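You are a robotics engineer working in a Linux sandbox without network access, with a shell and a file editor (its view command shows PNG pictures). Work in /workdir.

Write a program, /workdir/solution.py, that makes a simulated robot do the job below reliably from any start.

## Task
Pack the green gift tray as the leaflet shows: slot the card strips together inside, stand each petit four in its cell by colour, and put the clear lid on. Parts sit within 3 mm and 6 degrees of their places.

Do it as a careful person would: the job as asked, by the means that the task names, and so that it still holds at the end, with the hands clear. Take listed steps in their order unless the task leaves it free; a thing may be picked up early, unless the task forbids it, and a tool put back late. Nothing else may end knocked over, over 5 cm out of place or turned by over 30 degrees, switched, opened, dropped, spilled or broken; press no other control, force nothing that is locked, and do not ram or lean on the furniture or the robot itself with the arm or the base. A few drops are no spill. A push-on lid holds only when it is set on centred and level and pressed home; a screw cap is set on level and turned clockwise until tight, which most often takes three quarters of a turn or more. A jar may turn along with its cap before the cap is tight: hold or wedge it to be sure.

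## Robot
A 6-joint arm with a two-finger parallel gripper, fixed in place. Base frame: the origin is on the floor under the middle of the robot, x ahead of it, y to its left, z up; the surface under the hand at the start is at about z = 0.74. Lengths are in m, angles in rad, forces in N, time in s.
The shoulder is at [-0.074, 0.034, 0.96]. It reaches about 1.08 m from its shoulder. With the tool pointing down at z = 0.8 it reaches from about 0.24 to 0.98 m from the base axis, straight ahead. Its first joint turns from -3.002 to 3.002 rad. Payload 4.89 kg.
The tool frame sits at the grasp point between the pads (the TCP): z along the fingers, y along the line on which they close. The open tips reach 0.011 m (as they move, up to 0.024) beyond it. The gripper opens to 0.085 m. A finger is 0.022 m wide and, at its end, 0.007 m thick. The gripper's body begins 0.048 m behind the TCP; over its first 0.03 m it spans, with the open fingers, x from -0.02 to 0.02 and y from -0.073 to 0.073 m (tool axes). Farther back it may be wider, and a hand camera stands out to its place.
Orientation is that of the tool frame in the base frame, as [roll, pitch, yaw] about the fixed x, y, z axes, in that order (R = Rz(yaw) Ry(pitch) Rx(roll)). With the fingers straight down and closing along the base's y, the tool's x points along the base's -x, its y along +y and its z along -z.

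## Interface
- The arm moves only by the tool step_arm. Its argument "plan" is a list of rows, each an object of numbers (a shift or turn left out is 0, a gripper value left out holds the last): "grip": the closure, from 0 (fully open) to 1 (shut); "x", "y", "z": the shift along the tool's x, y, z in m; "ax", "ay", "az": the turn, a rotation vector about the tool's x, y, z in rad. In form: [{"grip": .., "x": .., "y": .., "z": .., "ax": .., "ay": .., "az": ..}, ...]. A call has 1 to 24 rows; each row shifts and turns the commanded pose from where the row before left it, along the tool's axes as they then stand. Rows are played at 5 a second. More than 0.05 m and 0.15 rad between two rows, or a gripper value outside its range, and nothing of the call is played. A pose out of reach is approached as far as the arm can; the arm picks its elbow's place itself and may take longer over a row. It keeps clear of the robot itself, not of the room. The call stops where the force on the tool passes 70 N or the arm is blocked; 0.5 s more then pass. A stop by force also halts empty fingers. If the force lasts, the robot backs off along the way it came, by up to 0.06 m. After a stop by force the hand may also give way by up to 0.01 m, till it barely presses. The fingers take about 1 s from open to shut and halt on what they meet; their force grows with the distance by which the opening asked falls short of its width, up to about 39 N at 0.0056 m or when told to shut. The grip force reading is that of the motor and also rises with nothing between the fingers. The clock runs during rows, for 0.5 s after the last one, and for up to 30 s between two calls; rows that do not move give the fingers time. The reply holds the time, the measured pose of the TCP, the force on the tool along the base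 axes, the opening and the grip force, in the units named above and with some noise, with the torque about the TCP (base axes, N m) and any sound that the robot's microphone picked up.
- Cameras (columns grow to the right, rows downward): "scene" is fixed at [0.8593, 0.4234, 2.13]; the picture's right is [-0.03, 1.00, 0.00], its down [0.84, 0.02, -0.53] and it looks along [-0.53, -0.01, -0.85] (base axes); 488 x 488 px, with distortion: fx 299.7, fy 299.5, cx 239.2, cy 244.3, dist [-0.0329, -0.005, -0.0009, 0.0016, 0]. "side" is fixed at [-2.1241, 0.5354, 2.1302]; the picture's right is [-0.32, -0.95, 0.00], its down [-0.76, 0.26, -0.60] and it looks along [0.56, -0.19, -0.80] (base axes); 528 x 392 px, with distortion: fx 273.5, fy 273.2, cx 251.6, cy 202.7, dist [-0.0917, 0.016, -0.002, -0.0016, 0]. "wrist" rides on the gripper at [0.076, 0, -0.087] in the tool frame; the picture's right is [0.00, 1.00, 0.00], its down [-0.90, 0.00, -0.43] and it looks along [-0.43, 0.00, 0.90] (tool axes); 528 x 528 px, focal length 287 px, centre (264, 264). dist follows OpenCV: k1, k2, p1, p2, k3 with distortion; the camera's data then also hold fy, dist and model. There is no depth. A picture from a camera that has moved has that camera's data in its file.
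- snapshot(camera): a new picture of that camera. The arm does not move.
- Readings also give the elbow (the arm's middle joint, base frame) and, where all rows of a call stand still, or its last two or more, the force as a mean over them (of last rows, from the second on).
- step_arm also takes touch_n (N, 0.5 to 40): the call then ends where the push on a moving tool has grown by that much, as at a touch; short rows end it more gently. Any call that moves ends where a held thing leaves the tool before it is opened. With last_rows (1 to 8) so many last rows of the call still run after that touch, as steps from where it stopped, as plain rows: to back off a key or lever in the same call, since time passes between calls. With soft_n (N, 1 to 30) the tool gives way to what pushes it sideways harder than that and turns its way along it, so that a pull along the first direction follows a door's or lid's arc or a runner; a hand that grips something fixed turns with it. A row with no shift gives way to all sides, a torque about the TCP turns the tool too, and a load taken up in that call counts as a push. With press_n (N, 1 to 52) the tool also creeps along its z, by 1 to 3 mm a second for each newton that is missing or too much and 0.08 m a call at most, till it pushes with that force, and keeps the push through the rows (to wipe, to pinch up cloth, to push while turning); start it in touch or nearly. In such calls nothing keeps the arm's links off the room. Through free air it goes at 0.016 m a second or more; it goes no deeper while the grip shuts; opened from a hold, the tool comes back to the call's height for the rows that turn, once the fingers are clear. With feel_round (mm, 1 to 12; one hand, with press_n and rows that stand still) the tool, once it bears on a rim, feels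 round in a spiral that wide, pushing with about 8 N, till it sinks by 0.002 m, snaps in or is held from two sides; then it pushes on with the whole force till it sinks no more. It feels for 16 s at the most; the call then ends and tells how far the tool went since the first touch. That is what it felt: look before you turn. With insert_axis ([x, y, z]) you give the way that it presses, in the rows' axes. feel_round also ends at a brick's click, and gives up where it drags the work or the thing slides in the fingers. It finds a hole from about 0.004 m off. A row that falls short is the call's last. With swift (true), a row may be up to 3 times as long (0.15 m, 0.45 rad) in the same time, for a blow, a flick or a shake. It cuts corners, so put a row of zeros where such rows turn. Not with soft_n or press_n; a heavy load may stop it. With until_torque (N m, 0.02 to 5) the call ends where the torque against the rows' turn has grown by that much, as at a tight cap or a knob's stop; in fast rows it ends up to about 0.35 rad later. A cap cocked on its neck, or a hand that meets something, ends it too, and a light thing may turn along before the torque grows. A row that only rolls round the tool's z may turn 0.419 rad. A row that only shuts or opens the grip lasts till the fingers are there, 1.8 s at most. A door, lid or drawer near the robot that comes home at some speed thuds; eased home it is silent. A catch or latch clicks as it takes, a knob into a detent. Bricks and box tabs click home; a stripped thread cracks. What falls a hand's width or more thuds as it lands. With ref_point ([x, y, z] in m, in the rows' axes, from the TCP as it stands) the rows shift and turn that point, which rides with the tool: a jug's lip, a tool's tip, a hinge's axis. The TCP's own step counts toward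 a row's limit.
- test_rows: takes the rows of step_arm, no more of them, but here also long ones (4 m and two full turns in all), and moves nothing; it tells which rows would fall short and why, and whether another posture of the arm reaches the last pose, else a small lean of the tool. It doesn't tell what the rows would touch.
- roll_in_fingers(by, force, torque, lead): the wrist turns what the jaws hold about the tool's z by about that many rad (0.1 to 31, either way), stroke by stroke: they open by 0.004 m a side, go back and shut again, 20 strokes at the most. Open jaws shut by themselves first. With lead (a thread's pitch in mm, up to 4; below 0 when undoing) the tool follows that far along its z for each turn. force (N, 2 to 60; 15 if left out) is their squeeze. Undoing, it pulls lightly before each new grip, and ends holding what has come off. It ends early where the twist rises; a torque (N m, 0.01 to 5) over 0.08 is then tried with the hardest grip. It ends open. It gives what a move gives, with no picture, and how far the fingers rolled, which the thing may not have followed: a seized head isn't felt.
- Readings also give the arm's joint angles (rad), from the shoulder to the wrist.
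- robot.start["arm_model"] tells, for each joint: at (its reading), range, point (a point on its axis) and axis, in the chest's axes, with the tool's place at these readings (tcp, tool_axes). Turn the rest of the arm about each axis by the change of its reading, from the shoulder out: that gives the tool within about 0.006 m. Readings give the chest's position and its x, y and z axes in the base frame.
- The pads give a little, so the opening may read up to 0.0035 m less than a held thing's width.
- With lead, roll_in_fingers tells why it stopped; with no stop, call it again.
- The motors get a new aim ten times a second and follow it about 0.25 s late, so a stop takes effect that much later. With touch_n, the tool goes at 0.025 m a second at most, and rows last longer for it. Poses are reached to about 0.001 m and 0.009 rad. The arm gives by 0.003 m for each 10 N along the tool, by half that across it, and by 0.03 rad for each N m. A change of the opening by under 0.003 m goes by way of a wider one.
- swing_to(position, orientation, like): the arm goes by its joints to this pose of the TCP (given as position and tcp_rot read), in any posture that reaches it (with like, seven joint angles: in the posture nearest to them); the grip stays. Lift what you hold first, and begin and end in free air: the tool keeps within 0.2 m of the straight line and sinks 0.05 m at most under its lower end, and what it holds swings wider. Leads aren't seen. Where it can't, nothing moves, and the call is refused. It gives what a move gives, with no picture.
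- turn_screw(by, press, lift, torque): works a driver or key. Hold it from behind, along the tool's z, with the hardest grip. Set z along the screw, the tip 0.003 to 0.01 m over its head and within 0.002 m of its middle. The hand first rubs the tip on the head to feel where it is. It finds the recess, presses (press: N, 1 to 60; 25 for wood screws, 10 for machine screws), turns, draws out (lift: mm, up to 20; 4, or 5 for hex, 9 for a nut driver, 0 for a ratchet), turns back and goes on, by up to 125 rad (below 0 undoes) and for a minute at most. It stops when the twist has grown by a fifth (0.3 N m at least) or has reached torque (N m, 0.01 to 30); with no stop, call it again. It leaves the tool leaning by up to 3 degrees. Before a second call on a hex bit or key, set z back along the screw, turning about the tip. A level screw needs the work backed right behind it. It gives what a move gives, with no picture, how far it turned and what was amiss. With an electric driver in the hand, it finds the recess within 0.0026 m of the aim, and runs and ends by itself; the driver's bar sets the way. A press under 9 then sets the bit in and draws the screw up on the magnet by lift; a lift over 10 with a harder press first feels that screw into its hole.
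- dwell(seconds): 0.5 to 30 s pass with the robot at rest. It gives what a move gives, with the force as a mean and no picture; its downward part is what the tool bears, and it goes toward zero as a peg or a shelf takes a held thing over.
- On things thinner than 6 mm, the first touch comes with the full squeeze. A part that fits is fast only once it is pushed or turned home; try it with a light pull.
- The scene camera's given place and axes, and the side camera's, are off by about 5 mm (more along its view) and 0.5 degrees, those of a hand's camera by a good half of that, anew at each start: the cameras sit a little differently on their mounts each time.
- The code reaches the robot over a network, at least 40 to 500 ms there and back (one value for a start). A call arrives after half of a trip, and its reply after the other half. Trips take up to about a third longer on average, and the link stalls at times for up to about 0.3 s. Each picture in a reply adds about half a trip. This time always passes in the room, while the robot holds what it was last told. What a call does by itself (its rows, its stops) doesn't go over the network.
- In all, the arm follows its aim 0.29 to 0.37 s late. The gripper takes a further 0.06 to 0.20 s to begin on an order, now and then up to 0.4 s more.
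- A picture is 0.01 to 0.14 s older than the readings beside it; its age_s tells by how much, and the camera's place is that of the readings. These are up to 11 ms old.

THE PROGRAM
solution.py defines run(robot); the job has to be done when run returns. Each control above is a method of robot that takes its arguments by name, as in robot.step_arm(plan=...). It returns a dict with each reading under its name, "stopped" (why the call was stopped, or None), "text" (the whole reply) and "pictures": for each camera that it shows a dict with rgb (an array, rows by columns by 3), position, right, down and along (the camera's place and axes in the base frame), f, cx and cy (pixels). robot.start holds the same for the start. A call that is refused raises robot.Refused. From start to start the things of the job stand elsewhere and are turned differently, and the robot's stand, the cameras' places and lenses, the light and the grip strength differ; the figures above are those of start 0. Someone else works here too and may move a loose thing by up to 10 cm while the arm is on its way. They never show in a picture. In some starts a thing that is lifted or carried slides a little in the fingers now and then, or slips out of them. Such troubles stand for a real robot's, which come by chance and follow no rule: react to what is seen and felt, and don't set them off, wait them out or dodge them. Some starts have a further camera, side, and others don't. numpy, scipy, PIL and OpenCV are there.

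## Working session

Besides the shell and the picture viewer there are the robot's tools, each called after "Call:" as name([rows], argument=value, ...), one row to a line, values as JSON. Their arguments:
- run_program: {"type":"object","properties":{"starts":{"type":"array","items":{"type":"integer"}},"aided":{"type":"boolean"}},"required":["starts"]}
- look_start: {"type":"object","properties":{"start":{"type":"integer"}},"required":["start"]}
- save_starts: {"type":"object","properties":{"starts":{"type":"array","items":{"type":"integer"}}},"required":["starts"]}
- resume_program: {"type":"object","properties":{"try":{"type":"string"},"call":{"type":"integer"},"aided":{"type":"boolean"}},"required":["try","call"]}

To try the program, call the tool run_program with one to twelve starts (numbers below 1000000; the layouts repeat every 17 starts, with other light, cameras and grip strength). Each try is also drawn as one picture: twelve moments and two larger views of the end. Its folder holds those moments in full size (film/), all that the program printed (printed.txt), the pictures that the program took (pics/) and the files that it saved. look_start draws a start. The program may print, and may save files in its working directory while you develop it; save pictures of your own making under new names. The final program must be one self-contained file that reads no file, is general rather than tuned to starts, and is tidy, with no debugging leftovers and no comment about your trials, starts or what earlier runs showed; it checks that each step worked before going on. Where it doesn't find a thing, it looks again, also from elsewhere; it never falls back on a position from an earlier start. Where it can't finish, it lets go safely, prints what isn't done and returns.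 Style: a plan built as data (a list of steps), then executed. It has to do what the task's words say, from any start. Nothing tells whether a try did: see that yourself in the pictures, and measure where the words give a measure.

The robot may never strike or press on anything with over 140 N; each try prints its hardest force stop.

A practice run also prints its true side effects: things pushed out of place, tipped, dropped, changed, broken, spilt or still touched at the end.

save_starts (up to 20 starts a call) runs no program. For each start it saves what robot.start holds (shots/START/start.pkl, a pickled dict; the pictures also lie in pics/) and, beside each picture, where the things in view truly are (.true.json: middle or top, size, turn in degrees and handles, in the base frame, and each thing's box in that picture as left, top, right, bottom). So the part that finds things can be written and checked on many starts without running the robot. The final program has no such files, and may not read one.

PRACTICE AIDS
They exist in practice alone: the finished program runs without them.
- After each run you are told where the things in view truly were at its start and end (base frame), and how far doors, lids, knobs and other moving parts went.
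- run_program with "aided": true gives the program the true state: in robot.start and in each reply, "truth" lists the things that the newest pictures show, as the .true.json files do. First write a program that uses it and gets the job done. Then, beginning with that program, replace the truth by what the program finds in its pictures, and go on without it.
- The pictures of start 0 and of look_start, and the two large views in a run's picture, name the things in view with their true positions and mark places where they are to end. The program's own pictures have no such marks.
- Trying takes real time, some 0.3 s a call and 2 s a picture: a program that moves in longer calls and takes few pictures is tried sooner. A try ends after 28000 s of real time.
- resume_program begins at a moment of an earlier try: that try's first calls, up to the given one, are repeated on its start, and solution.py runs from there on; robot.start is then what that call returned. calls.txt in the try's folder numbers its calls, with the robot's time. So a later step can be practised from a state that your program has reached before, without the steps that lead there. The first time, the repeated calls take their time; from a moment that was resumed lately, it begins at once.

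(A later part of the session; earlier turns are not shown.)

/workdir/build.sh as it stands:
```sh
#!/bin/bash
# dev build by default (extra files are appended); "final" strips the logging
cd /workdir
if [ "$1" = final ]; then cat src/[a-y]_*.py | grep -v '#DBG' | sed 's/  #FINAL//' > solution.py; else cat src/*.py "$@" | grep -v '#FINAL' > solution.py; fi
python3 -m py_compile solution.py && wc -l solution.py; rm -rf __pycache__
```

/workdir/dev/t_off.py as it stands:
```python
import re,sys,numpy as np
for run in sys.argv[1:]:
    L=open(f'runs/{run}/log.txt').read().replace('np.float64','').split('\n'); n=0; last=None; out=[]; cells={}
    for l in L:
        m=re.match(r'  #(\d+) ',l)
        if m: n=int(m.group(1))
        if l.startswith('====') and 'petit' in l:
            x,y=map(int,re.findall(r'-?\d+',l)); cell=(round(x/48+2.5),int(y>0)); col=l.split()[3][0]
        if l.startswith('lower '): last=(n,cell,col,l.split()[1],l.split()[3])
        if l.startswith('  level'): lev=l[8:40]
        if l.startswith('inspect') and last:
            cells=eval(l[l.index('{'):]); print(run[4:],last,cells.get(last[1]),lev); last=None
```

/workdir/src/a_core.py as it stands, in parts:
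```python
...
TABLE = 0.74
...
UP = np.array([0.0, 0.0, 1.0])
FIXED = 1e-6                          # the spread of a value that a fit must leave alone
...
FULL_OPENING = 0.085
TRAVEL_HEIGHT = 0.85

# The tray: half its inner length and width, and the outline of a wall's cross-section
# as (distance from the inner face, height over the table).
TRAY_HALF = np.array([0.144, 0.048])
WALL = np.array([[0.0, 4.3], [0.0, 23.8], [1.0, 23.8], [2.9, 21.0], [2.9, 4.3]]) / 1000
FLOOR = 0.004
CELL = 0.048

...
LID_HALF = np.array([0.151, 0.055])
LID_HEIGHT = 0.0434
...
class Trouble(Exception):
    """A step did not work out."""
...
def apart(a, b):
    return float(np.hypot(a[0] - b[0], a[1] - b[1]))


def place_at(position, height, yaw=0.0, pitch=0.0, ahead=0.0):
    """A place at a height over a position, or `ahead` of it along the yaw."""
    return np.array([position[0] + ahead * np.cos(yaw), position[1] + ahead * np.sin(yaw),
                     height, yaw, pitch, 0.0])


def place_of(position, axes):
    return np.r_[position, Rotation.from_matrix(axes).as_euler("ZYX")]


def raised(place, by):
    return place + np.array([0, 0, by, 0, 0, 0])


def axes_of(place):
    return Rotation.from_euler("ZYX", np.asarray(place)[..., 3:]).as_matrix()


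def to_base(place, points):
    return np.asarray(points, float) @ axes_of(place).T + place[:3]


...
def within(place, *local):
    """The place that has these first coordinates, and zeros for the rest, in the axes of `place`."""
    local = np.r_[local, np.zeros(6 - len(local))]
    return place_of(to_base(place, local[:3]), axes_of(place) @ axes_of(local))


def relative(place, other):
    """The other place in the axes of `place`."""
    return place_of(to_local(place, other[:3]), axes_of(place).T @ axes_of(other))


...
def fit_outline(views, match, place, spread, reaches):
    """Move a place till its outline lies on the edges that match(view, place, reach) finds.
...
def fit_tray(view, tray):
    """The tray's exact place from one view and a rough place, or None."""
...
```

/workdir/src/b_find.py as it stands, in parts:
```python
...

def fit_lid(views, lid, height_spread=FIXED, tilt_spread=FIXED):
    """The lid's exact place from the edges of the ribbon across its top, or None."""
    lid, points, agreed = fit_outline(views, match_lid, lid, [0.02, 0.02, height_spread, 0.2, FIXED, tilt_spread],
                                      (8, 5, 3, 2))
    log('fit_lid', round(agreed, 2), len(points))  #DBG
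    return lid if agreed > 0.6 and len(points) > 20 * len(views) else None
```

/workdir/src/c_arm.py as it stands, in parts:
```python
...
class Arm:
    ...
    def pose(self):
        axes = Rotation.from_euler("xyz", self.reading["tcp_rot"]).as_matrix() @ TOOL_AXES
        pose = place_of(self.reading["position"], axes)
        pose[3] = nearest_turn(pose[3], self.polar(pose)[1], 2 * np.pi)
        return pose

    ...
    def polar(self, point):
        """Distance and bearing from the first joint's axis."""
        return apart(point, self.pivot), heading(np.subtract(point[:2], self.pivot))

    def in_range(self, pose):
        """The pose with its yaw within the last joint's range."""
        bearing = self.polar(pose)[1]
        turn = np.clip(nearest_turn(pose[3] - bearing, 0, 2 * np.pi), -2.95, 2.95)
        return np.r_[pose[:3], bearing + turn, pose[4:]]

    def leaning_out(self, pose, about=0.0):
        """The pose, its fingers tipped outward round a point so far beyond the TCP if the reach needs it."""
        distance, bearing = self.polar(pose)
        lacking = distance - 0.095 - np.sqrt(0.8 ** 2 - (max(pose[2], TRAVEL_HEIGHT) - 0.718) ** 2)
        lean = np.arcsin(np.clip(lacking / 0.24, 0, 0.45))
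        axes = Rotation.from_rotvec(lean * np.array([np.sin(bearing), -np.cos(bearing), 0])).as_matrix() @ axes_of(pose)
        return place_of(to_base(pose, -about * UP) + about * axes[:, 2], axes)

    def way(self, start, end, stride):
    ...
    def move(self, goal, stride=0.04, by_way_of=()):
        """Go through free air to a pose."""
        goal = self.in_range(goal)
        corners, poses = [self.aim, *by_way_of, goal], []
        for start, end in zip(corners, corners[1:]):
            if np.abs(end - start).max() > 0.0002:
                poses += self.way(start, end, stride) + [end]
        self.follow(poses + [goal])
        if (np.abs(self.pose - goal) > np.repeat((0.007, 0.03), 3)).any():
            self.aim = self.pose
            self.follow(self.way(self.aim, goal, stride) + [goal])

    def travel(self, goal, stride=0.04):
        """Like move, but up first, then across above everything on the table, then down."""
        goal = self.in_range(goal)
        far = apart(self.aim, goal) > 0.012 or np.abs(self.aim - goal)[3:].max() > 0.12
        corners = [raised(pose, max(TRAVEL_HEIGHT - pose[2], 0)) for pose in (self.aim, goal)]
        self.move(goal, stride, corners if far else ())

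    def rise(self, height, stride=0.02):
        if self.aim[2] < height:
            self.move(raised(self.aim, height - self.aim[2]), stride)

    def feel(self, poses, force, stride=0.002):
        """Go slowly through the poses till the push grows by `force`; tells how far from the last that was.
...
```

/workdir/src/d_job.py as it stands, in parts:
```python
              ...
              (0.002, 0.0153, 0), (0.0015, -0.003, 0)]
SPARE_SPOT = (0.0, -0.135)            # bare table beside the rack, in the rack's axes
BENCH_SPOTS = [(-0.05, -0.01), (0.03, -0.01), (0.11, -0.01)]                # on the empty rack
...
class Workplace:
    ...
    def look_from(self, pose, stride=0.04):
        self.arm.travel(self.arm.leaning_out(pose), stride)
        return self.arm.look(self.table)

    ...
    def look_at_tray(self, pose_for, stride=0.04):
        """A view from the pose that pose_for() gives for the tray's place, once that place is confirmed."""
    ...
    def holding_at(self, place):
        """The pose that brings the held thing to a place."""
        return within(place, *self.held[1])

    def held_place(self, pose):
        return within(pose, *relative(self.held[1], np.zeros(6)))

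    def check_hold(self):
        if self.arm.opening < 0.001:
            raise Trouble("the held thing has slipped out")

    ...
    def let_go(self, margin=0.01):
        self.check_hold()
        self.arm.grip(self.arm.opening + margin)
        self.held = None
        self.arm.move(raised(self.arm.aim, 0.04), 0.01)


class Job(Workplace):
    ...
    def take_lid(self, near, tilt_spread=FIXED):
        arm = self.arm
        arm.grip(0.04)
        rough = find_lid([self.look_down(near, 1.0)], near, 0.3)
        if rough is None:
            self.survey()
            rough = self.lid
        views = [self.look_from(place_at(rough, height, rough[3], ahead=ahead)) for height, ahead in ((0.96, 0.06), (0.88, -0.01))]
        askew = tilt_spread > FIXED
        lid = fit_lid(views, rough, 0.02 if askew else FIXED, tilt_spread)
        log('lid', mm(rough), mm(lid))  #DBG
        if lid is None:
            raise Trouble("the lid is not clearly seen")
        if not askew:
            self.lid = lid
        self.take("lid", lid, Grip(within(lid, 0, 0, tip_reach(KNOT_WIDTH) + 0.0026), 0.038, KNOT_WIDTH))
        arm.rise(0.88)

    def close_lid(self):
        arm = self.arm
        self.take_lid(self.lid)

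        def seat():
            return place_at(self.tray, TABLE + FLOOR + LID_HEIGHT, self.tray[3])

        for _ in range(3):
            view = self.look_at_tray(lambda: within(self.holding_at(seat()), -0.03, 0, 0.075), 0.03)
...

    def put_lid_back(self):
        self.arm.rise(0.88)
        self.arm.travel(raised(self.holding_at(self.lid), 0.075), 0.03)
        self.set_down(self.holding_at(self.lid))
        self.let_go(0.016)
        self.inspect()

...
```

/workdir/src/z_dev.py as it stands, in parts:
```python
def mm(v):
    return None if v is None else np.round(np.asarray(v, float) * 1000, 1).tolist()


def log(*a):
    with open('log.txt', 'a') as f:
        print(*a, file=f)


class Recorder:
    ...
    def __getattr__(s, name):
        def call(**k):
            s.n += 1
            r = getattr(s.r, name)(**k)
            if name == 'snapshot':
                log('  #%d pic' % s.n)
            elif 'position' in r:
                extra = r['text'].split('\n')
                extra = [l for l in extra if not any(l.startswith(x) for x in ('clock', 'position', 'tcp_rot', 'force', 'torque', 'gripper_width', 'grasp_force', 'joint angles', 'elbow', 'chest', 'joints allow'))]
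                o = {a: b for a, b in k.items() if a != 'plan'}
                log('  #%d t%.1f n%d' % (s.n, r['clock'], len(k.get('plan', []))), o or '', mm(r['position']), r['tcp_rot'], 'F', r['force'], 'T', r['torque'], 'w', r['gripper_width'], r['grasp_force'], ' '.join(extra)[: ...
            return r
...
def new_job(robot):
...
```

```bash
cd /workdir && python3 - <<'EOF'
import re
def sub(path, old, new):
    s = open(path).read(); assert s.count(old) == 1, (path, old, s.count(old)); open(path, 'w').write(s.replace(old, new))

sub('src/c_arm.py', '''        distance, bearing = self.polar(pose)
        lacking = distance - 0.095 - np.sqrt(0.8 ** 2 - (max(pose[2], TRAVEL_HEIGHT) - 0.718) ** 2)
        lean = np.arcsin(np.clip(lacking / 0.24, 0, 0.45))
        axes = Rotation.from_rotvec(lean * np.array([np.sin(bearing), -np.cos(bearing), 0])).as_matrix() @ axes_of(pose)
        return place_of(to_base(pose, -about * UP) + about * axes[:, 2], axes)
''', '''        bearing = self.polar(pose)[1]
        for lean in np.arange(0, 0.9, 0.02):
            turn = Rotation.from_rotvec(lean * np.array([np.sin(bearing), -np.cos(bearing), 0]))
            axes = turn.as_matrix() @ axes_of(pose)
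            leaning = place_of(to_base(pose, -about * UP) + about * axes[:, 2], axes)
            wrist = to_base(place_at(leaning, max(leaning[2], TRAVEL_HEIGHT)), axes[:, 2] * WRIST_BACK)
            if apart((self.polar(wrist)[0], wrist[2]), SHOULDER) < WRIST_REACH:
                break
        return self.in_range(leaning)
''')
sub('src/a_core.py', '''TRAVEL_HEIGHT = 0.85
''', '''TRAVEL_HEIGHT = 0.85

# The arm: the shoulder's distance from the first joint's axis and its height, how far the wrist
# may be from it, and how far the wrist is behind the TCP.
SHOULDER = (0.095, 0.96)
WRIST_REACH = 0.805
WRIST_BACK = 0.242
''')
sub('src/c_arm.py', '''        """Go through free air to a pose."""
        goal = self.in_range(goal)
''', '''        """Go through free air to a pose."""
        goal = self.leaning_out(goal)
''')
sub('src/c_arm.py', '''        goal = self.in_range(goal)
        far = apart''', '''        goal = self.leaning_out(goal)
        far = apart''')
sub('src/d_job.py', "self.arm.travel(self.arm.leaning_out(pose), stride)", "self.arm.travel(pose, stride)")

# the lid, one side first
sub('src/d_job.py', '''SPARE_SPOT =''', '''# The lid goes on in the same way, one long rim first.
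LID_PATH = [(0.002, 0.04, 0.012), (0.002, 0.0145, 0.012), (-0.0013, 0.0145, 0.012),
            (-0.0013, 0.0145, 0), (-0.001, -0.006, 0)]
SPARE_SPOT =''')
s = open('src/d_job.py').read()
a, b = s.index("    def close_lid(self):"), s.index("    def put_lid_back(self):")
s = s[:a] + '''    def seat(self):
        return place_at(self.tray, TABLE + FLOOR + LID_HEIGHT, self.tray[3])

    def close_lid(self):
        self.take_lid(self.lid)
        if self.lower_lid() > 0.005:
            raise Trouble("the lid does not go on")
        self.arm.feel([raised(self.arm.aim, -0.008)], 18, 0.001)
        self.let_go(0.016)
        self.lost = "lid", self.seat()
        views = [self.look_from(place_at(self.tray, height, self.tray[3], ahead=ahead))
                 for height, ahead in ((0.88, -0.02), (0.96, 0.06))]
        lid, tray = fit_lid(views, self.seat(), 0.005, 0.2, 0.05), fit_tray(views[0], self.tray)
        self.tray = self.tray if tray is None else tray
        log('lid end', None if lid is None else mm(relative(self.seat(), lid)))  #DBG
        if lid is None or (np.abs(relative(self.seat(), lid)) > [0.003, 0.003, 0.002, 0.03, 1, 0.04]).any():
            raise Trouble("the lid does not sit right")
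        self.lost, self.closed = None, True

    def lower_lid(self):
        """Lower the held lid onto the tray, one long rim first; tells how far short of its seat it stopped."""
        view = self.look_at_tray(lambda: within(self.holding_at(self.seat()), -0.03, 0, 0.075), 0.03)
        self.check_hold()
        seen = fit_lid([view], self.held_place(view.pose), 0.002, FIXED)
        log('lid in hand', None if seen is None else mm(relative(self.held_place(view.pose), seen)))  #DBG
        if seen is None:
            return np.inf
        self.held = "lid", relative(seen, view.pose)
        side = LID_HALF[1]
        rims = [within(self.seat(), 0, side + ahead, height - LID_HEIGHT, 0, 0, -dip / (2 * side))
                for ahead, height, dip in LID_PATH]
        poses = [self.holding_at(within(rim, 0, -side, LID_HEIGHT)) for rim in rims]
        self.arm.move(poses[0], 0.02)
        short_of = self.arm.feel(poses[1:], 6) + LID_PATH[-1][1]
        log('lid short_of', mm(short_of))  #DBG
        return short_of

''' + s[b:]
s = s.replace("lid = fit_lid(views, rough, 0.02 if askew else FIXED, tilt_spread)", "lid = fit_lid(views, rough, 0.02 if askew else FIXED, 0.2, tilt_spread)")
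open('src/d_job.py', 'w').write(s)
sub('src/b_find.py', '''def fit_lid(views, lid, height_spread=FIXED, tilt_spread=FIXED):''', '''def fit_lid(views, lid, height_spread, turn_spread, tilt_spread=FIXED):''')
sub('src/b_find.py', '''    lid, points, agreed = fit_outline(views, match_lid, lid, [0.02, 0.02, height_spread, 0.2, FIXED, tilt_spread],
                                      (8, 5, 3, 2))''', '''    spread = [0.02, 0.02, height_spread, turn_spread, FIXED, tilt_spread]
    lid, points, agreed = fit_outline(views, match_lid, lid, spread, (8, 5, 3, 2))''')
EOF
cat > dev/x_lid.py <<'EOF'


def run(robot):
    robot = Recorder(robot); self = new_job(robot); arm = self.arm
    seat = self.seat
    for dx, dy, dw in [(0,0,0),(0,2,0),(0,-2,0),(0,3,0),(0,-3,0),(0,0,12),(0,0,-12),(2,1.5,0),(-2,-1.5,0),(1.5,-1,-7),(-1.5,1,7)]:
        if not self.held: self.take_lid(self.lid)
        self.seat = lambda: within(seat(), dx / 1000, dy / 1000, 0, dw / 1000)
        left = self.lower_lid()
        log('X', dx, dy, dw, 'short', mm(left), 'end', mm(relative(seat(), self.held_place(arm.pose))))
        arm.rise(0.88, 0.01)
        if left > 0.005: self.put_lid_back()
    del self.seat
    self.put_lid_back(); self.close_lid()
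EOF
./build.sh dev/resume.py dev/x_lid.py
```

```text
1697 solution.py
```

Call:
resume_program(try="013_start37", call=361)

```text
start 37: the program ran to its end; ended at 937 s after 155 calls; force stops 0; side effects: none; picture: runs/015_start37/film.png
truly, at the start (base frame, m): green gift tray middle [0.417, 0.418, 0.752], turned -43.0 degrees; long card strip middle [0.675, 0.165, 0.759], turned 57.0 degrees; short card strip middle [0.532, 0.174, 0.759], turned 57.0 degrees; short card strip middle [0.566, 0.152, 0.759], turned 57.0 degrees; short card strip middle [0.599, 0.131, 0.759], turned 57.0 degrees; short card strip middle [0.609, 0.292, 0.759], turned 57.0 degrees; short card strip middle [0.642, 0.27, 0.759], turned 57.0 degrees; brown chocolate petit four middle [0.081, 0.576, 0.761], turned -45.0 degrees; pink raspberry petit four middle [0.073, 0.491, 0.757], turned 73.0 degrees; green pistachio petit four middle [0.123, 0.446, 0.757], turned -60.0 degrees; brown chocolate petit four middle [0.068, 0.701, 0.757], turned 101.0 degrees; pink raspberry petit four middle [0.166, 0.576, 0.761], turned -45.0 degrees; green pistachio petit four middle [0.18, 0.509, 0.761], turned 167.0 degrees; green pistachio petit four middle [0.251, 0.576, 0.761], turned -45.0 degrees; pink raspberry petit four middle [0.209, 0.619, 0.761], turned -45.0 degrees; brown chocolate petit four middle [0.166, 0.661, 0.761], turned -45.0 degrees
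truly, at the end (base frame, m): green gift tray middle [0.409, 0.411, 0.752], turned -42.0 degrees; long card strip middle [0.41, 0.411, 0.757], turned -42.0 degrees; short card strip middle [0.339, 0.476, 0.757], turned 48.0 degrees; short card strip middle [0.375, 0.443, 0.757], turned 48.0 degrees; short card strip middle [0.446, 0.378, 0.757], turned 48.0 degrees; short card strip middle [0.481, 0.346, 0.757], turned 47.0 degrees; brown chocolate petit four middle [0.408, 0.444, 0.761], turned -89.0 degrees; pink raspberry petit four middle [0.372, 0.478, 0.761], turned 33.0 degrees; green pistachio petit four middle [0.337, 0.51, 0.761], turned -92.0 degrees; brown chocolate petit four middle [0.304, 0.474, 0.761], turned 63.0 degrees; pink raspberry petit four middle [0.48, 0.381, 0.761], turned -78.0 degrees; green pistachio petit four middle [0.444, 0.413, 0.761], turned 138.0 degrees; green pistachio petit four middle [0.376, 0.409, 0.761], turned -68.0 degrees; pink raspberry petit four middle [0.34, 0.442, 0.761], turned -74.0 degrees; brown chocolate petit four middle [0.515, 0.348, 0.761], turned -79.0 degrees; green pistachio petit four middle [0.482, 0.311, 0.761], turned 129.0 degrees
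```

```bash
cd /workdir && grep -E "^X|lid end|lid in hand|TROUBLE|CRASH" runs/015_start37/log.txt | cut -c1-150
```

```text
lid in hand [0.2, -0.1, -0.0, -0.0, 0.0, 0.0]
X 0 0 0 short -0.1 end [-0.0, -0.8, -0.1, 1.4, 1.0, 0.4]
lid in hand [-0.1, -0.1, -0.0, -0.0, 0.0, 0.0]
X 0 2 0 short -0.1 end [-0.5, 1.2, -0.1, 2.5, -2.0, 3.6]
lid in hand [-0.0, -0.1, 0.0, -0.0, 0.0, 0.0]
X 0 -2 0 short -0.0 end [0.1, -4.0, -0.0, 1.8, -1.0, 1.6]
lid in hand [0.0, 0.1, -0.0, -0.0, 0.0, 0.0]
X 0 3 0 short 15.9 end [0.7, 2.9, 17.1, 2.6, -2.0, -25.6]
lid in hand [0.1, -0.4, -0.1, 0.0, 0.0, -0.0]
X 0 -3 0 short -0.3 end [-0.6, -3.7, -0.3, 6.5, -0.0, 7.6]
lid in hand [-0.0, 0.1, 0.0, 0.0, 0.0, -0.0]
X 0 0 12 short -0.2 end [-0.7, -0.6, -0.2, 16.6, 5.0, 6.6]
lid in hand [0.1, 0.0, 0.1, -0.0, 0.0, 0.0]
X 0 0 -12 short -0.3 end [-0.7, -0.6, -0.3, -7.7, -4.0, 8.6]
lid in hand [-0.0, -0.1, 0.0, 0.0, 0.0, -0.0]
X 2 1.5 0 short -0.3 end [1.8, 0.3, -0.3, 7.6, 4.0, 8.6]
lid in hand [0.0, -0.0, 0.1, 0.0, 0.0, -0.0]
X -2 -1.5 0 short -0.1 end [-2.4, -2.9, -0.1, 5.1, 5.0, 4.6]
lid in hand [0.0, 0.1, 0.1, 0.0, 0.0, -0.0]
X 1.5 -1 -7 short -0.0 end [0.3, -2.6, -0.0, -4.8, 2.0, 5.6]
lid in hand [-0.0, 0.0, 0.0, 0.0, 0.0, -0.0]
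X -1.5 1 7 short -0.2 end [-1.4, -0.2, -0.2, 12.9, 3.0, 3.6]
lid in hand [0.2, -0.4, -0.2, 0.0, 0.0, -0.0]
lid end [-0.8, 0.2, -0.0, -0.4, 0.0, -3.4]
```

```bash
cd /workdir && python3 - <<'EOF'
def sub(path, old, new):
    s = open(path).read(); assert s.count(old) == 1, (path, old, s.count(old)); open(path, 'w').write(s.replace(old, new))
sub('src/d_job.py', '''LID_PATH = [(0.002, 0.04, 0.012), (0.002, 0.0145, 0.012), (-0.0013, 0.0145, 0.012),
            (-0.0013, 0.0145, 0), (-0.001, -0.006, 0)]''', '''LID_PATH = [(0.0025, 0.04, 0.012), (0.0025, 0.0145, 0.012), (-0.001, 0.0145, 0.012),
            (-0.001, 0.0145, 0), (-0.001, -0.006, 0)]''')
sub('src/z_dev.py', '''                log('  #%d pic' % s.n)
''', '''                log('  #%d pic' % s.n)
                if 'truth' in r:
                    import pickle
                    with open('truth.pkl', 'ab') as f:
                        pickle.dump((s.n, r['truth']), f)
''')
EOF
./build.sh; cat lg.py; cat dev/runs.py; cat pv.py
```

```text
1686 solution.py
#!/usr/bin/env python3
# lg.py run [from to [all]] : notes (no args: only troubles); with 'all' the calls as well
import sys,re
d=sys.argv[1]; L=open(f'runs/{d}/log.txt').read().split('\n')
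a,b=(int(sys.argv[2]),int(sys.argv[3])) if len(sys.argv)>3 else (None,None)
n=0; step=''
for l in L:
    m=re.match(r'  #(\d+) ',l)
    if m: n=int(m.group(1))
    l=re.sub(r'joints allow a turn[^\]]*\]','',l); l=re.sub(r'T \[[^\]]*\] ','',l); l=l.replace('mean force:','M').replace(', ',' ').replace("; the commanded pose is now the measured one",'')
    l=re.sub(r'the force on the tool changed.*','touch',l).replace('np.float64','')
    l=re.sub(r'(\.\d{3})\d+',r'\1',l)
    if a is None:
        if l.startswith('====') and 'tidy' not in l:
            if l==step: print(n,'again',l[5:45])
            step=l
        if l.startswith(('TROUBLE','CRASH')) or (m and ('passed' in l or 'block' in l or 'thud' in l)): print(n,l[:110])
    elif a<=n<=b and l and (len(sys.argv)>4 or not (m or l.startswith(('fit_tray','fit_rack','tray [')))): print('' if m else n,l[:200])
import sys,re,json,glob,pickle,time,numpy as np,cv2
sys.path.insert(0,'.'); sys.path.insert(0,'dev')
from pv import pics
from dev_mont import mont
np.set_printoptions(suppress=True,linewidth=200)
exec(''.join(open(f).read() for f in sorted(glob.glob('src/[a-y]_*.py'))))
def mm(v): return None if v is None else np.round(np.asarray(v,float)*1000,1).tolist()
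def log(*a): pass
class Run:
    def __init__(s,name):
        s.name=name; s.P=pics(name); s.L=open(f'runs/{name}/log.txt').read().split('\n')
        d=pickle.load(open(f'runs/{name}/start.pkl','rb')); p=json.load(open(f'runs/{name}/pics/000_wrist.json'))
        s.off=np.array(p['position'])-Rotation.from_euler('xyz',d['tcp_rot']).as_matrix()@CAMERA_AT-d['position']
        s.mount=np.zeros(6); s.w={}; s.notes=[]; w=0.085; n=0
        for l in s.L:
            m=re.match(r'  #(\d+) ',l)
            if m:
                n=int(m.group(1)); k=re.search(r' w (-?[\d.]+) ',l)
                if k: w=float(k.group(1))
                s.w[n]=w
            else: s.notes.append((n,l))
            if l.startswith('mount'):
                a=re.findall(r'\[[^\]]*\]',l); s.mount=np.array(eval(a[0]))/1e3; s.tray=np.array(eval(a[1]))/1e3
    def view(s,n):
        f=s.P[n]; p=json.load(open(f[:-3]+'json')); p['rgb']=cv2.imread(f)[:,:,::-1]
        return View(p,s.w[n],s.off,s.mount)
    def after(s,n,k=0): return [m for m in s.P if m>n][k]
#!/usr/bin/env python3
# pv.py cols size run:call run:call-call ...   (pictures by call number) -> v/a.png
import sys,glob,re,cv2,numpy as np
def pics(run):
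    F=sorted(glob.glob(f'runs/{run}/pics/*_wrist.png'),key=lambda f:int(f.split('/')[-1].split('_')[0]))[1:]
    N=[int(n) for n in re.findall(r'#(\d+) pic',open(f'runs/{run}/log.txt').read())]
    return dict(zip(N,F[len(F)-len(N):] if len(F)>=len(N) else F))
if __name__=='__main__':
  cols,size=int(sys.argv[1]),int(sys.argv[2]); ims=[]; run=None
  for a in sys.argv[3:]:
    if ':' in a: run,a=a.split(':')
    lo,hi=(list(map(int,a.split('-')))*2)[:2]
    for n,f in pics(run).items():
        if lo<=n<=hi:
            im=cv2.resize(cv2.imread(f),(size,size),interpolation=cv2.INTER_AREA if size<528 else cv2.INTER_CUBIC); cv2.putText(im,f'{run.split("start")[1]}:{n}',(4,16),0,0.55,(0,255,255),2); ims.append(im)
  while len(ims)%cols: ims.append(np.zeros_like(ims[0]))
  cv2.imwrite('v/a.png',np.vstack([np.hstack(ims[i:i+cols]) for i in range(0,len(ims),cols)]))
```

Call:
run_program(starts=[1,2,3,4,9], aided=true)

```text
start 1: the program ran to its end; ended at 765 s after 420 calls; force stops 0; side effects: none; picture: runs/016_start1/film.png
truly, at the start (base frame, m): green gift tray middle [0.523, 0.598, 0.752], turned -49.0 degrees; long card strip middle [0.706, 0.298, 0.759], turned 45.0 degrees; short card strip middle [0.568, 0.337, 0.759], turned 45.0 degrees; short card strip middle [0.596, 0.309, 0.759], turned 45.0 degrees; short card strip middle [0.624, 0.281, 0.759], turned 45.0 degrees; short card strip middle [0.667, 0.436, 0.759], turned 45.0 degrees; short card strip middle [0.695, 0.408, 0.759], turned 45.0 degrees; brown chocolate petit four middle [0.074, 0.787, 0.757], turned 41.0 degrees; pink raspberry petit four middle [0.094, 0.674, 0.757], turned -118.0 degrees; green pistachio petit four middle [0.176, 0.563, 0.757], turned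 -84.0 degrees; brown chocolate petit four middle [0.18, 0.77, 0.761], turned -68.0 degrees; pink raspberry petit four middle [0.231, 0.696, 0.761], turned 171.0 degrees; green pistachio petit four middle [0.299, 0.669, 0.761], turned 77.0 degrees; green pistachio petit four middle [0.322, 0.718, 0.761], turned -45.0 degrees; pink raspberry petit four middle [0.279, 0.76, 0.761], turned -45.0 degrees; brown chocolate petit four middle [0.239, 0.817, 0.761], turned -133.0 degrees
truly, at the end (base frame, m): green gift tray middle [0.477, 0.573, 0.752], turned -49.0 degrees; long card strip middle [0.476, 0.574, 0.757], turned -49.0 degrees; short card strip middle [0.413, 0.645, 0.757], turned 42.0 degrees; short card strip middle [0.445, 0.609, 0.757], turned 42.0 degrees; short card strip middle [0.476, 0.574, 0.757], turned 42.0 degrees; short card strip middle [0.508, 0.538, 0.757], turned 41.0 degrees; short card strip middle [0.54, 0.502, 0.757], turned 41.0 degrees; brown chocolate petit four middle [0.575, 0.498, 0.761], turned -4.0 degrees; pink raspberry petit four middle [0.448, 0.644, 0.761], turned -154.0 degrees; green pistachio petit four middle [0.416, 0.68, 0.761], turned -125.0 degrees; brown chocolate petit four middle [0.48, 0.608, 0.761], turned -107.0 degrees; pink raspberry petit four middle [0.542, 0.534, 0.761], turned 138.0 degrees; green pistachio petit four middle [0.512, 0.571, 0.761], turned 50.0 degrees; green pistachio petit four middle [0.443, 0.575, 0.761], turned -72.0 degrees; pink raspberry petit four middle [0.412, 0.612, 0.761], turned -77.0 degrees; brown chocolate petit four middle [0.38, 0.648, 0.761], turned -170.0 degrees
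tries {'find the parts and check the camera': 2, 'slot in the long strip at 0 mm': 2}

start 2: the program ran to its end; ended at 840 s after 443 calls; force stops 0; side effects: none; picture: runs/016_start2/film.png
truly, at the start (base frame, m): green gift tray middle [0.544, 0.58, 0.752], turned -63.0 degrees; long card strip middle [0.752, 0.293, 0.759], turned 53.0 degrees; short card strip middle [0.61, 0.312, 0.759], turned 53.0 degrees; short card strip middle [0.642, 0.288, 0.759], turned 53.0 degrees; short card strip middle [0.674, 0.264, 0.759], turned 53.0 degrees; short card strip middle [0.694, 0.424, 0.759], turned 53.0 degrees; short card strip middle [0.726, 0.4, 0.759], turned 53.0 degrees; brown chocolate petit four middle [0.033, 0.747, 0.757], turned -119.0 degrees; pink raspberry petit four middle [0.136, 0.651, 0.757], turned -118.0 degrees; green pistachio petit four middle [0.237, 0.633, 0.761], turned -45.0 degrees; brown chocolate petit four middle [0.194, 0.76, 0.761], turned -45.0 degrees; pink raspberry petit four middle [0.237, 0.718, 0.761], turned -45.0 degrees; green pistachio petit four middle [0.279, 0.675, 0.761], turned -45.0 degrees; green pistachio petit four middle [0.322, 0.718, 0.761], turned -45.0 degrees; pink raspberry petit four middle [0.279, 0.76, 0.761], turned -45.0 degrees; brown chocolate petit four middle [0.121, 0.946, 0.757], turned -17.0 degrees
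truly, at the end (base frame, m): green gift tray middle [0.548, 0.581, 0.752], turned -63.0 degrees; long card strip middle [0.549, 0.58, 0.757], turned -63.0 degrees; short card strip middle [0.505, 0.666, 0.757], turned 27.0 degrees; short card strip middle [0.527, 0.623, 0.757], turned 27.0 degrees; short card strip middle [0.57, 0.537, 0.757], turned 27.0 degrees; short card strip middle [0.592, 0.494, 0.757], turned 27.0 degrees; brown chocolate petit four middle [0.559, 0.613, 0.761], turned 177.0 degrees; pink raspberry petit four middle [0.536, 0.655, 0.761], turned -168.0 degrees; green pistachio petit four middle [0.515, 0.7, 0.761], turned -84.0 degrees; brown chocolate petit four middle [0.624, 0.484, 0.761], turned -99.0 degrees; pink raspberry petit four middle [0.602, 0.528, 0.761], turned -94.0 degrees; green pistachio petit four middle [0.58, 0.57, 0.761], turned 11.0 degrees; green pistachio petit four middle [0.514, 0.591, 0.761], turned -87.0 degrees; pink raspberry petit four middle [0.494, 0.634, 0.761], turned -91.0 degrees; brown chocolate petit four middle [0.538, 0.55, 0.761], turned -78.0 degrees; green pistachio petit four middle [0.582, 0.463, 0.761], turned 86.0 degrees
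tries {'slot in the short strip at -48 mm': 2, 'slot in the short strip at 96 mm': 2, 'stand a green petit four at (24, 24) mm': 2}

start 3: the program ran to its end; ended at 1301 s after 573 calls; force stops 0; side effects: none; picture: runs/016_start3/film.png
truly, at the start (base frame, m): green gift tray middle [0.417, 0.418, 0.752], turned -43.0 degrees; long card strip middle [0.675, 0.165, 0.759], turned 57.0 degrees; short card strip middle [0.532, 0.174, 0.759], turned 57.0 degrees; short card strip middle [0.566, 0.152, 0.759], turned 57.0 degrees; short card strip middle [0.599, 0.131, 0.759], turned 57.0 degrees; short card strip middle [0.609, 0.292, 0.759], turned 57.0 degrees; short card strip middle [0.642, 0.27, 0.759], turned 57.0 degrees; brown chocolate petit four middle [0.081, 0.576, 0.761], turned -45.0 degrees; pink raspberry petit four middle [0.073, 0.491, 0.757], turned 73.0 degrees; green pistachio petit four middle [0.123, 0.446, 0.757], turned -60.0 degrees; brown chocolate petit four middle [0.068, 0.701, 0.757], turned 101.0 degrees; pink raspberry petit four middle [0.166, 0.576, 0.761], turned -45.0 degrees; green pistachio petit four middle [0.18, 0.509, 0.761], turned 167.0 degrees; green pistachio petit four middle [0.251, 0.576, 0.761], turned -45.0 degrees; pink raspberry petit four middle [0.209, 0.619, 0.761], turned -45.0 degrees; brown chocolate petit four middle [0.166, 0.661, 0.761], turned -45.0 degrees
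truly, at the end (base frame, m): green gift tray middle [0.424, 0.424, 0.752], turned -43.0 degrees; long card strip middle [0.424, 0.424, 0.757], turned -43.0 degrees; short card strip middle [0.353, 0.489, 0.757], turned 48.0 degrees; short card strip middle [0.388, 0.457, 0.757], turned 48.0 degrees; short card strip middle [0.459, 0.392, 0.757], turned 48.0 degrees; short card strip middle [0.494, 0.36, 0.757], turned 47.0 degrees; brown chocolate petit four middle [0.423, 0.458, 0.761], turned -88.0 degrees; pink raspberry petit four middle [0.387, 0.491, 0.761], turned 32.0 degrees; green pistachio petit four middle [0.353, 0.522, 0.761], turned -88.0 degrees; brown chocolate petit four middle [0.529, 0.36, 0.761], turned 62.0 degrees; pink raspberry petit four middle [0.493, 0.392, 0.761], turned -78.0 degrees; green pistachio petit four middle [0.458, 0.425, 0.761], turned -132.0 degrees; green pistachio petit four middle [0.39, 0.422, 0.761], turned -68.0 degrees; pink raspberry petit four middle [0.355, 0.455, 0.761], turned -87.0 degrees; brown chocolate petit four middle [0.426, 0.39, 0.761], turned -58.0 degrees; green pistachio petit four middle [0.496, 0.324, 0.761], turned 129.0 degrees
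tries {'slot in the short strip at 96 mm': 2, 'stand a brown petit four at (120, 24) mm': 3, 'stand a brown petit four at (24, -24) mm': 3, 'stand a green petit four at (24, 24) mm': 2}

start 4: the program ran to its end; ended at 411 s after 162 calls; force stops 0; side effects: none; picture: runs/016_start4/film.png
truly, at the start (base frame, m): green gift tray middle [0.373, 0.581, 0.752], turned -44.0 degrees; long card strip middle [0.605, 0.294, 0.759], turned 50.0 degrees; short card strip middle [0.465, 0.321, 0.759], turned 50.0 degrees; short card strip middle [0.495, 0.295, 0.759], turned 50.0 degrees; short card strip middle [0.526, 0.27, 0.759], turned 50.0 degrees; short card strip middle [0.555, 0.428, 0.759], turned 50.0 degrees; short card strip middle [0.585, 0.403, 0.759], turned 50.0 degrees; brown chocolate petit four middle [-0.1, 0.772, 0.757], turned 150.0 degrees; pink raspberry petit four middle [-0.007, 0.638, 0.757], turned 131.0 degrees; green pistachio petit four middle [0.075, 0.549, 0.757], turned 2.0 degrees; brown chocolate petit four middle [-0.035, 0.838, 0.757], turned -37.0 degrees; pink raspberry petit four middle [0.095, 0.718, 0.761], turned -45.0 degrees; green pistachio petit four middle [0.138, 0.675, 0.761], turned -45.0 degrees; green pistachio petit four middle [0.18, 0.718, 0.761], turned -45.0 degrees; pink raspberry petit four middle [0.138, 0.76, 0.761], turned -45.0 degrees; brown chocolate petit four middle [0.095, 0.803, 0.761], turned -45.0 degrees
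truly, at the end (base frame, m): green gift tray middle [0.375, 0.581, 0.752], turned -44.0 degrees; long card strip middle [0.375, 0.581, 0.757], turned -44.0 degrees; short card strip middle [0.536, 0.166, 0.748], turned 50.0 degrees; short card strip middle [0.525, 0.27, 0.759], turned 50.0 degrees; short card strip middle [0.554, 0.429, 0.759], turned 50.0 degrees; short card strip middle [0.585, 0.403, 0.759], turned 50.0 degrees; brown chocolate petit four middle [-0.1, 0.772, 0.757], turned 150.0 degrees; pink raspberry petit four middle [-0.007, 0.638, 0.757], turned 131.0 degrees; green pistachio petit four middle [0.075, 0.549, 0.757], turned 2.0 degrees; brown chocolate petit four middle [-0.035, 0.838, 0.757], turned -37.0 degrees; pink raspberry petit four middle [0.095, 0.718, 0.761], turned -45.0 degrees; green pistachio petit four middle [0.138, 0.675, 0.761], turned -45.0 degrees; green pistachio petit four middle [0.18, 0.718, 0.761], turned -45.0 degrees; pink raspberry petit four middle [0.138, 0.76, 0.761], turned -45.0 degrees; brown chocolate petit four middle [0.095, 0.803, 0.761], turned -45.0 degrees; green pistachio petit four middle [0.223, 0.76, 0.761], turned -45.0 degrees
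Not done: slot in the short strip at -48 mm; slot in the short strip at 0 mm; slot in the short strip at 48 mm; slot in the short strip at 96 mm; stand a brown petit four at (-24, 24) mm; stand a brown petit four at (120, 24) mm; stand a brown petit four at (-120, -24) mm; stand a brown petit four at (24, -24) mm; stand a pink petit four at (-72, 24) mm; stand a pink petit four at (72, 24) mm; stand a pink petit four at (-72, -24) mm; stand a pink petit four at (72, -24) mm; stand a green petit four at (-120, 24) mm; stand a green petit four at (24, 24) mm; stand a green petit four at (-24, -24) mm; stand a green petit four at (120, -24) mm; put the lid on
tries {'slot in the short strip at -48 mm': 8}

start 9: the program ran to its end; ended at 972 s after 454 calls; force stops 0; side effects: none; picture: runs/016_start9/film.png
truly, at the start (base frame, m): green gift tray middle [0.428, 0.435, 0.752], turned 128.0 degrees; long card strip middle [0.642, 0.133, 0.759], turned 38.0 degrees; short card strip middle [0.509, 0.188, 0.759], turned 38.0 degrees; short card strip middle [0.534, 0.157, 0.759], turned 38.0 degrees; short card strip middle [0.559, 0.125, 0.759], turned 38.0 degrees; short card strip middle [0.619, 0.275, 0.759], turned 38.0 degrees; short card strip middle [0.644, 0.243, 0.759], turned 38.0 degrees; brown chocolate petit four middle [0.021, 0.537, 0.757], turned -21.0 degrees; pink raspberry petit four middle [0.066, 0.465, 0.757], turned 29.0 degrees; green pistachio petit four middle [0.151, 0.503, 0.761], turned -75.0 degrees; brown chocolate petit four middle [0.005, 0.71, 0.757], turned -101.0 degrees; pink raspberry petit four middle [0.166, 0.576, 0.761], turned -45.0 degrees; green pistachio petit four middle [0.209, 0.534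, 0.761], turned -45.0 degrees; green pistachio petit four middle [0.251, 0.576, 0.761], turned -45.0 degrees; pink raspberry petit four middle [0.209, 0.619, 0.761], turned -45.0 degrees; brown chocolate petit four middle [0.07, 0.793, 0.757], turned 33.0 degrees
truly, at the end (base frame, m): green gift tray middle [0.433, 0.437, 0.752], turned 128.0 degrees; long card strip middle [0.433, 0.437, 0.757], turned -52.0 degrees; short card strip middle [0.373, 0.512, 0.757], turned 39.0 degrees; short card strip middle [0.403, 0.474, 0.757], turned 38.0 degrees; short card strip middle [0.462, 0.399, 0.757], turned 38.0 degrees; short card strip middle [0.492, 0.361, 0.757], turned 38.0 degrees; brown chocolate petit four middle [0.436, 0.47, 0.761], turned -76.0 degrees; pink raspberry petit four middle [0.407, 0.508, 0.761], turned -22.0 degrees; green pistachio petit four middle [0.377, 0.548, 0.761], turned -118.0 degrees; brown chocolate petit four middle [0.526, 0.359, 0.761], turned 112.0 degrees; pink raspberry petit four middle [0.495, 0.395, 0.761], turned -88.0 degrees; green pistachio petit four middle [0.465, 0.434, 0.761], turned -66.0 degrees; green pistachio petit four middle [0.398, 0.442, 0.761], turned -78.0 degrees; pink raspberry petit four middle [0.37, 0.479, 0.761], turned -84.0 degrees; brown chocolate petit four middle [0.428, 0.403, 0.761], turned 83.0 degrees; green pistachio petit four middle [0.487, 0.328, 0.761], turned -75.0 degrees
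tries {'stand a brown petit four at (120, 24) mm': 2, 'stand a brown petit four at (24, -24) mm': 3, 'stand a pink petit four at (72, -24) mm': 2}
```

```bash
cd /workdir && for s in 1 2 3 4 9; do echo "--- $s"; ./lg.py 016_start$s; done; python3 dev/t_off.py 016_start1 016_start2 016_start3 016_start9 | cut -c1-200
```

```text
--- 1
23 TROUBLE the views of the tray do not agree
24 again find the parts and check the camera
55 TROUBLE the fingers met something on the way down
56 again slot in the long strip at 0 mm
--- 2
74 TROUBLE stopped in row 7: the held thing left the tool
75 again slot in the short strip at -48 mm
157 TROUBLE stopped in row 9: the held thing left the tool
157 again slot in the short strip at 96 mm
358 again stand a green petit four at (24 24) mm
--- 3
175 TROUBLE stopped in row 3: the held thing left the tool
196 TROUBLE the fingers did not get the brown one
275 TROUBLE stopped in row 14: the held thing left the tool
302 TROUBLE the fingers did not get the brown one
303 again stand a brown petit four at (24 -24) mm
488 again stand a green petit four at (24 24) mm
--- 4
73 TROUBLE stopped in row 12: the held thing left the tool
73 again slot in the short strip at -48 mm
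106 TROUBLE there is no room to grip the fallen strip
106 again slot in the short strip at -48 mm
115 TROUBLE there is no room to grip the fallen strip
115 again slot in the short strip at -48 mm
124 TROUBLE there is no room to grip the fallen strip
124 again slot in the short strip at -48 mm
133 TROUBLE there is no room to grip the fallen strip
133 again slot in the short strip at -48 mm
142 TROUBLE there is no room to grip the fallen strip
142 again slot in the short strip at -48 mm
151 TROUBLE there is no room to grip the fallen strip
151 again slot in the short strip at -48 mm
160 TROUBLE there is no room to grip the fallen strip
--- 9
172 TROUBLE stopped in row 17: the held thing left the tool
176 again stand a brown petit four at (120 24) mm
217 TROUBLE the petit four is not clearly seen
222 again stand a brown petit four at (24 -24) mm
240 again stand a brown petit four at (24 -24) mm
333 again stand a pink petit four at (72 -24) mm
start1 (190, (2, 1), 'b', '0.0', '4.5') ('b', [-0.3, 1.5]) [-1.1, 0.4, 0.8, 0.0, -0.0, -0.0
start1 (208, (5, 1), 'b', '0.0', '3.1') ('b', [1.1, 0.5]) [-0.3, 0.4, -0.8, 0.0, -0.0, -0.
start1 (226, (0, 0), 'b', '0.0', '3.4') ('b', [-0.8, 0.7]) [-0.5, 0.4, -0.5, 0.0, -0.0, -0.
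start1 (244, (3, 0), 'b', '0.0', '3.7') ('b', [-0.7, 0.3]) [-0.6, 0.4, -1.4, 0.0, -0.0, -0.
start1 (262, (1, 1), 'p', '0.0', '3.1') ('p', [-0.1, 0.8]) [-0.2, 0.3, -1.3, -0.0, -0.0, 0.
start1 (280, (4, 1), 'p', '0.0', '5.0') ('p', [0.1, -0.9]) [-0.1, 0.3, 0.2, -0.0, -0.0, -0.
start1 (298, (1, 0), 'p', '0.0', '5.5') ('p', [-0.1, 1.3]) [-0.2, 0.3, -0.5, -0.0, -0.0, -0
start1 (316, (4, 0), 'p', '0.0', '3.0') ('p', [-1.1, 1.1]) [-0.1, 0.3, -1.3, -0.0, -0.0, -0
start1 (334, (0, 1), 'g', '0.0', '4.1') ('g', [-1.1, 0.6]) [0.2, 0.3, -1.2, 0.0, -0.0, -0.0
start1 (352, (3, 1), 'g', '0.0', '3.7') ('g', [0.2, 0.8]) [-0.3, 0.3, -0.1, 0.0, -0.0, 0.0
start1 (370, (2, 0), 'g', '0.0', '4.7') ('g', [0.3, 0.5]) [-0.4, 0.3, -0.2, -0.0, -0.0, -0
start1 (388, (5, 0), 'g', '0.0', '3.6') ('g', [-0.2, -0.3]) [-0.2, 0.3, -0.0, 0.0, -0.0, -0.
start2 (191, (2, 1), 'b', '0.0', '3.7') ('b', [-0.5, 0.4]) [-0.2, -0.2, 0.1, -0.0, -0.0, 0.
start2 (209, (5, 1), 'b', '0.0', '4.0') ('b', [0.5, -0.5]) [-0.0, -0.2, -0.5, 0.0, -0.0, 0.
start2 (227, (0, 0), 'b', '0.0', '4.3') ('b', [-0.1, -0.5]) [0.2, -0.2, -0.2, -0.0, -0.0, 0.
start2 (246, (3, 0), 'b', '0.0', '7.9') ('b', [-1.2, 1.0]) [-0.2, -0.2, 1.1, 0.0, -0.0, -0.
start2 (264, (1, 1), 'p', '0.0', '3.8') ('p', [0.3, -1.0]) [0.5, -0.3, -1.0, -0.0, -0.0, 0.
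start2 (282, (4, 1), 'p', '0.0', '4.1') ('p', [-0.5, -0.3]) [0.5, -0.2, -0.4, 0.0, -0.0, 0.0
start2 (300, (1, 0), 'p', '0.0', '4.4') ('p', [-0.2, -0.3]) [0.4, -0.2, -0.2, -0.0, 0.0, -0.
start2 (318, (4, 0), 'p', '0.0', '2.9') ('p', [-0.7, -0.8]) [0.8, -0.2, -1.0, -0.0, -0.0, 0.
start2 (336, (0, 1), 'g', '0.0', '3.6') ('g', [-0.9, -0.0]) [0.5, -0.3, -0.7, 0.0, -0.0, 0.0
start2 (354, (3, 1), 'g', '0.0', '5.2') ('g', [-2.8, -0.4]) [0.3, -0.2, -0.2, -0.0, -0.0, -0
start2 (375, (3, 1), 'g', '0.0', '7.0') ('g', [-0.1, -1.0]) [-0.2, -0.2, -0.0, 0.0, -0.0, -0
start2 (393, (2, 0), 'g', '0.0', '4.1') ('g', [-0.8, -1.3]) [0.4, -0.3, -0.4, -0.0, -0.0, 0.
start2 (411, (5, 0), 'g', '0.0', '4.7') ('g', [-0.2, 0.1]) [0.3, -0.2, -0.6, 0.0, -0.0, 0.0
start3 (158, (2, 1), 'b', '0.0', '4.7') ('b', [-0.6, 0.2]) [-0.5, 0.1, 0.2, 0.0, -0.0, 0.0]
start3 (219, (5, 1), 'b', '0.0', '4.4') ('b', [0.5, 0.1]) [-0.3, 0.2, -0.5, -0.0, -0.0, 0.
start3 (237, (0, 0), 'b', '0.0', '3.4') ('b', [-0.9, 1.2]) [-0.3, 0.1, -2.1, 0.0, -0.0, -0.
start3 (376, (3, 0), 'b', '0.0', '5.1') ('b', [-0.0, 0.6]) [0.2, 0.1, -0.4, -0.0, -0.0, 0.0
start3 (394, (1, 1), 'p', '0.0', '4.3') ('p', [-0.4, 0.4]) [0.2, 0.0, -1.2, 0.0, -0.0, -0.0
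start3 (412, (4, 1), 'p', '0.0', '4.3') ('p', [0.0, -0.5]) [-0.0, 0.0, -0.3, -0.0, -0.0, -0
start3 (430, (1, 0), 'p', '0.0', '2.9') ('p', [-0.7, 0.7]) [-0.4, 0.0, -1.3, 0.0, -0.0, 0.0
start3 (448, (4, 0), 'p', '0.0', '3.9') ('p', [-0.4, 1.2]) [0.0, 0.0, -0.2, 0.0, -0.0, -0.0
start3 (466, (0, 1), 'g', '0.0', '4.3') ('g', [0.9, 0.2]) [-0.3, 0.1, -0.6, 0.0, -0.0, -0.
start3 (484, (3, 1), 'g', '0.0', '5.5') ('g', [-1.6, 1.6]) [-0.0, 0.1, 0.1, -0.0, -0.0, -0.
start3 (505, (3, 1), 'g', '0.0', '5.9') ('g', [0.2, -0.7]) [0.4, 0.1, -0.1, 0.0, -0.0, -0.0
start3 (523, (2, 0), 'g', '0.0', '4.3') ('g', [-0.3, -0.3]) [-0.2, 0.0, -0.1, 0.0, -0.0, -0.
start3 (541, (5, 0), 'g', '0.0', '3.8') ('g', [0.2, -0.3]) [0.2, 0.0, -0.8, -0.0, -0.0, -0.
start9 (157, (2, 1), 'b', '0.0', '6.0') ('b', [-0.1, -0.7]) [-0.5, 0.1, -0.1, 0.0, -0.0, -0.
start9 (190, (5, 1), 'b', '0.0', '6.7') ('b', [-0.8, 0.8]) [-0.2, 0.1, 1.0, 0.0, -0.0, -0.0
start9 (208, (0, 0), 'b', '0.0', '4.0') ('b', [-1.8, 0.2]) [-0.4, 0.1, 0.4, -0.0, -0.0, 0.0
start9 (236, (3, 0), 'b', '0.0', '4.6') ('b', [-2.1, 1.0]) [0.4, 0.1, -1.2, 0.0, -0.0, -0.0
start9 (257, (3, 0), 'b', '0.0', '7.7') ('b', [-0.6, -0.5]) [0.3, 0.0, 1.1, -0.0, -0.0, 0.0]
start9 (275, (1, 1), 'p', '0.0', '6.1') ('p', [0.5, -0.7]) [-0.2, -0.1, 0.4, -0.0, 0.0, -0.
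start9 (293, (4, 1), 'p', '0.0', '3.3') ('p', [-0.7, -1.0]) [0.3, -0.0, -0.5, 0.0, 0.0, -0.0
start9 (311, (1, 0), 'p', '0.0', '4.9') ('p', [0.6, 0.5]) [0.0, -0.0, 0.1, 0.0, -0.0, -0.0
start9 (329, (4, 0), 'p', '0.0', '3.6') ('p', [-1.4, -1.6]) [0.5, -0.1, -0.4, 0.0, -0.0, -0.
start9 (350, (4, 0), 'p', '0.0', '5.5') ('p', [-1.2, -0.8]) [0.1, -0.1, -0.3, 0.0, 0.0, -0.0
start9 (368, (0, 1), 'g', '0.0', '5.3') ('g', [-1.2, 1.0]) [0.1, -0.1, -0.2, -0.0, -0.0, 0.
start9 (386, (3, 1), 'g', '0.0', '5.5') ('g', [-1.3, -0.8]) [-0.1, -0.0, 0.3, -0.0, -0.0, 0.
start9 (404, (2, 0), 'g', '0.0', '2.5') ('g', [-1.1, -0.2]) [0.2, -0.0, -0.2, -0.0, -0.0, -0
start9 (422, (5, 0), 'g', '0.0', '4.2') ('g', [-0.6, -0.2]) [0.1, -0.0, 0.1, 0.0, -0.0, -0.0
```

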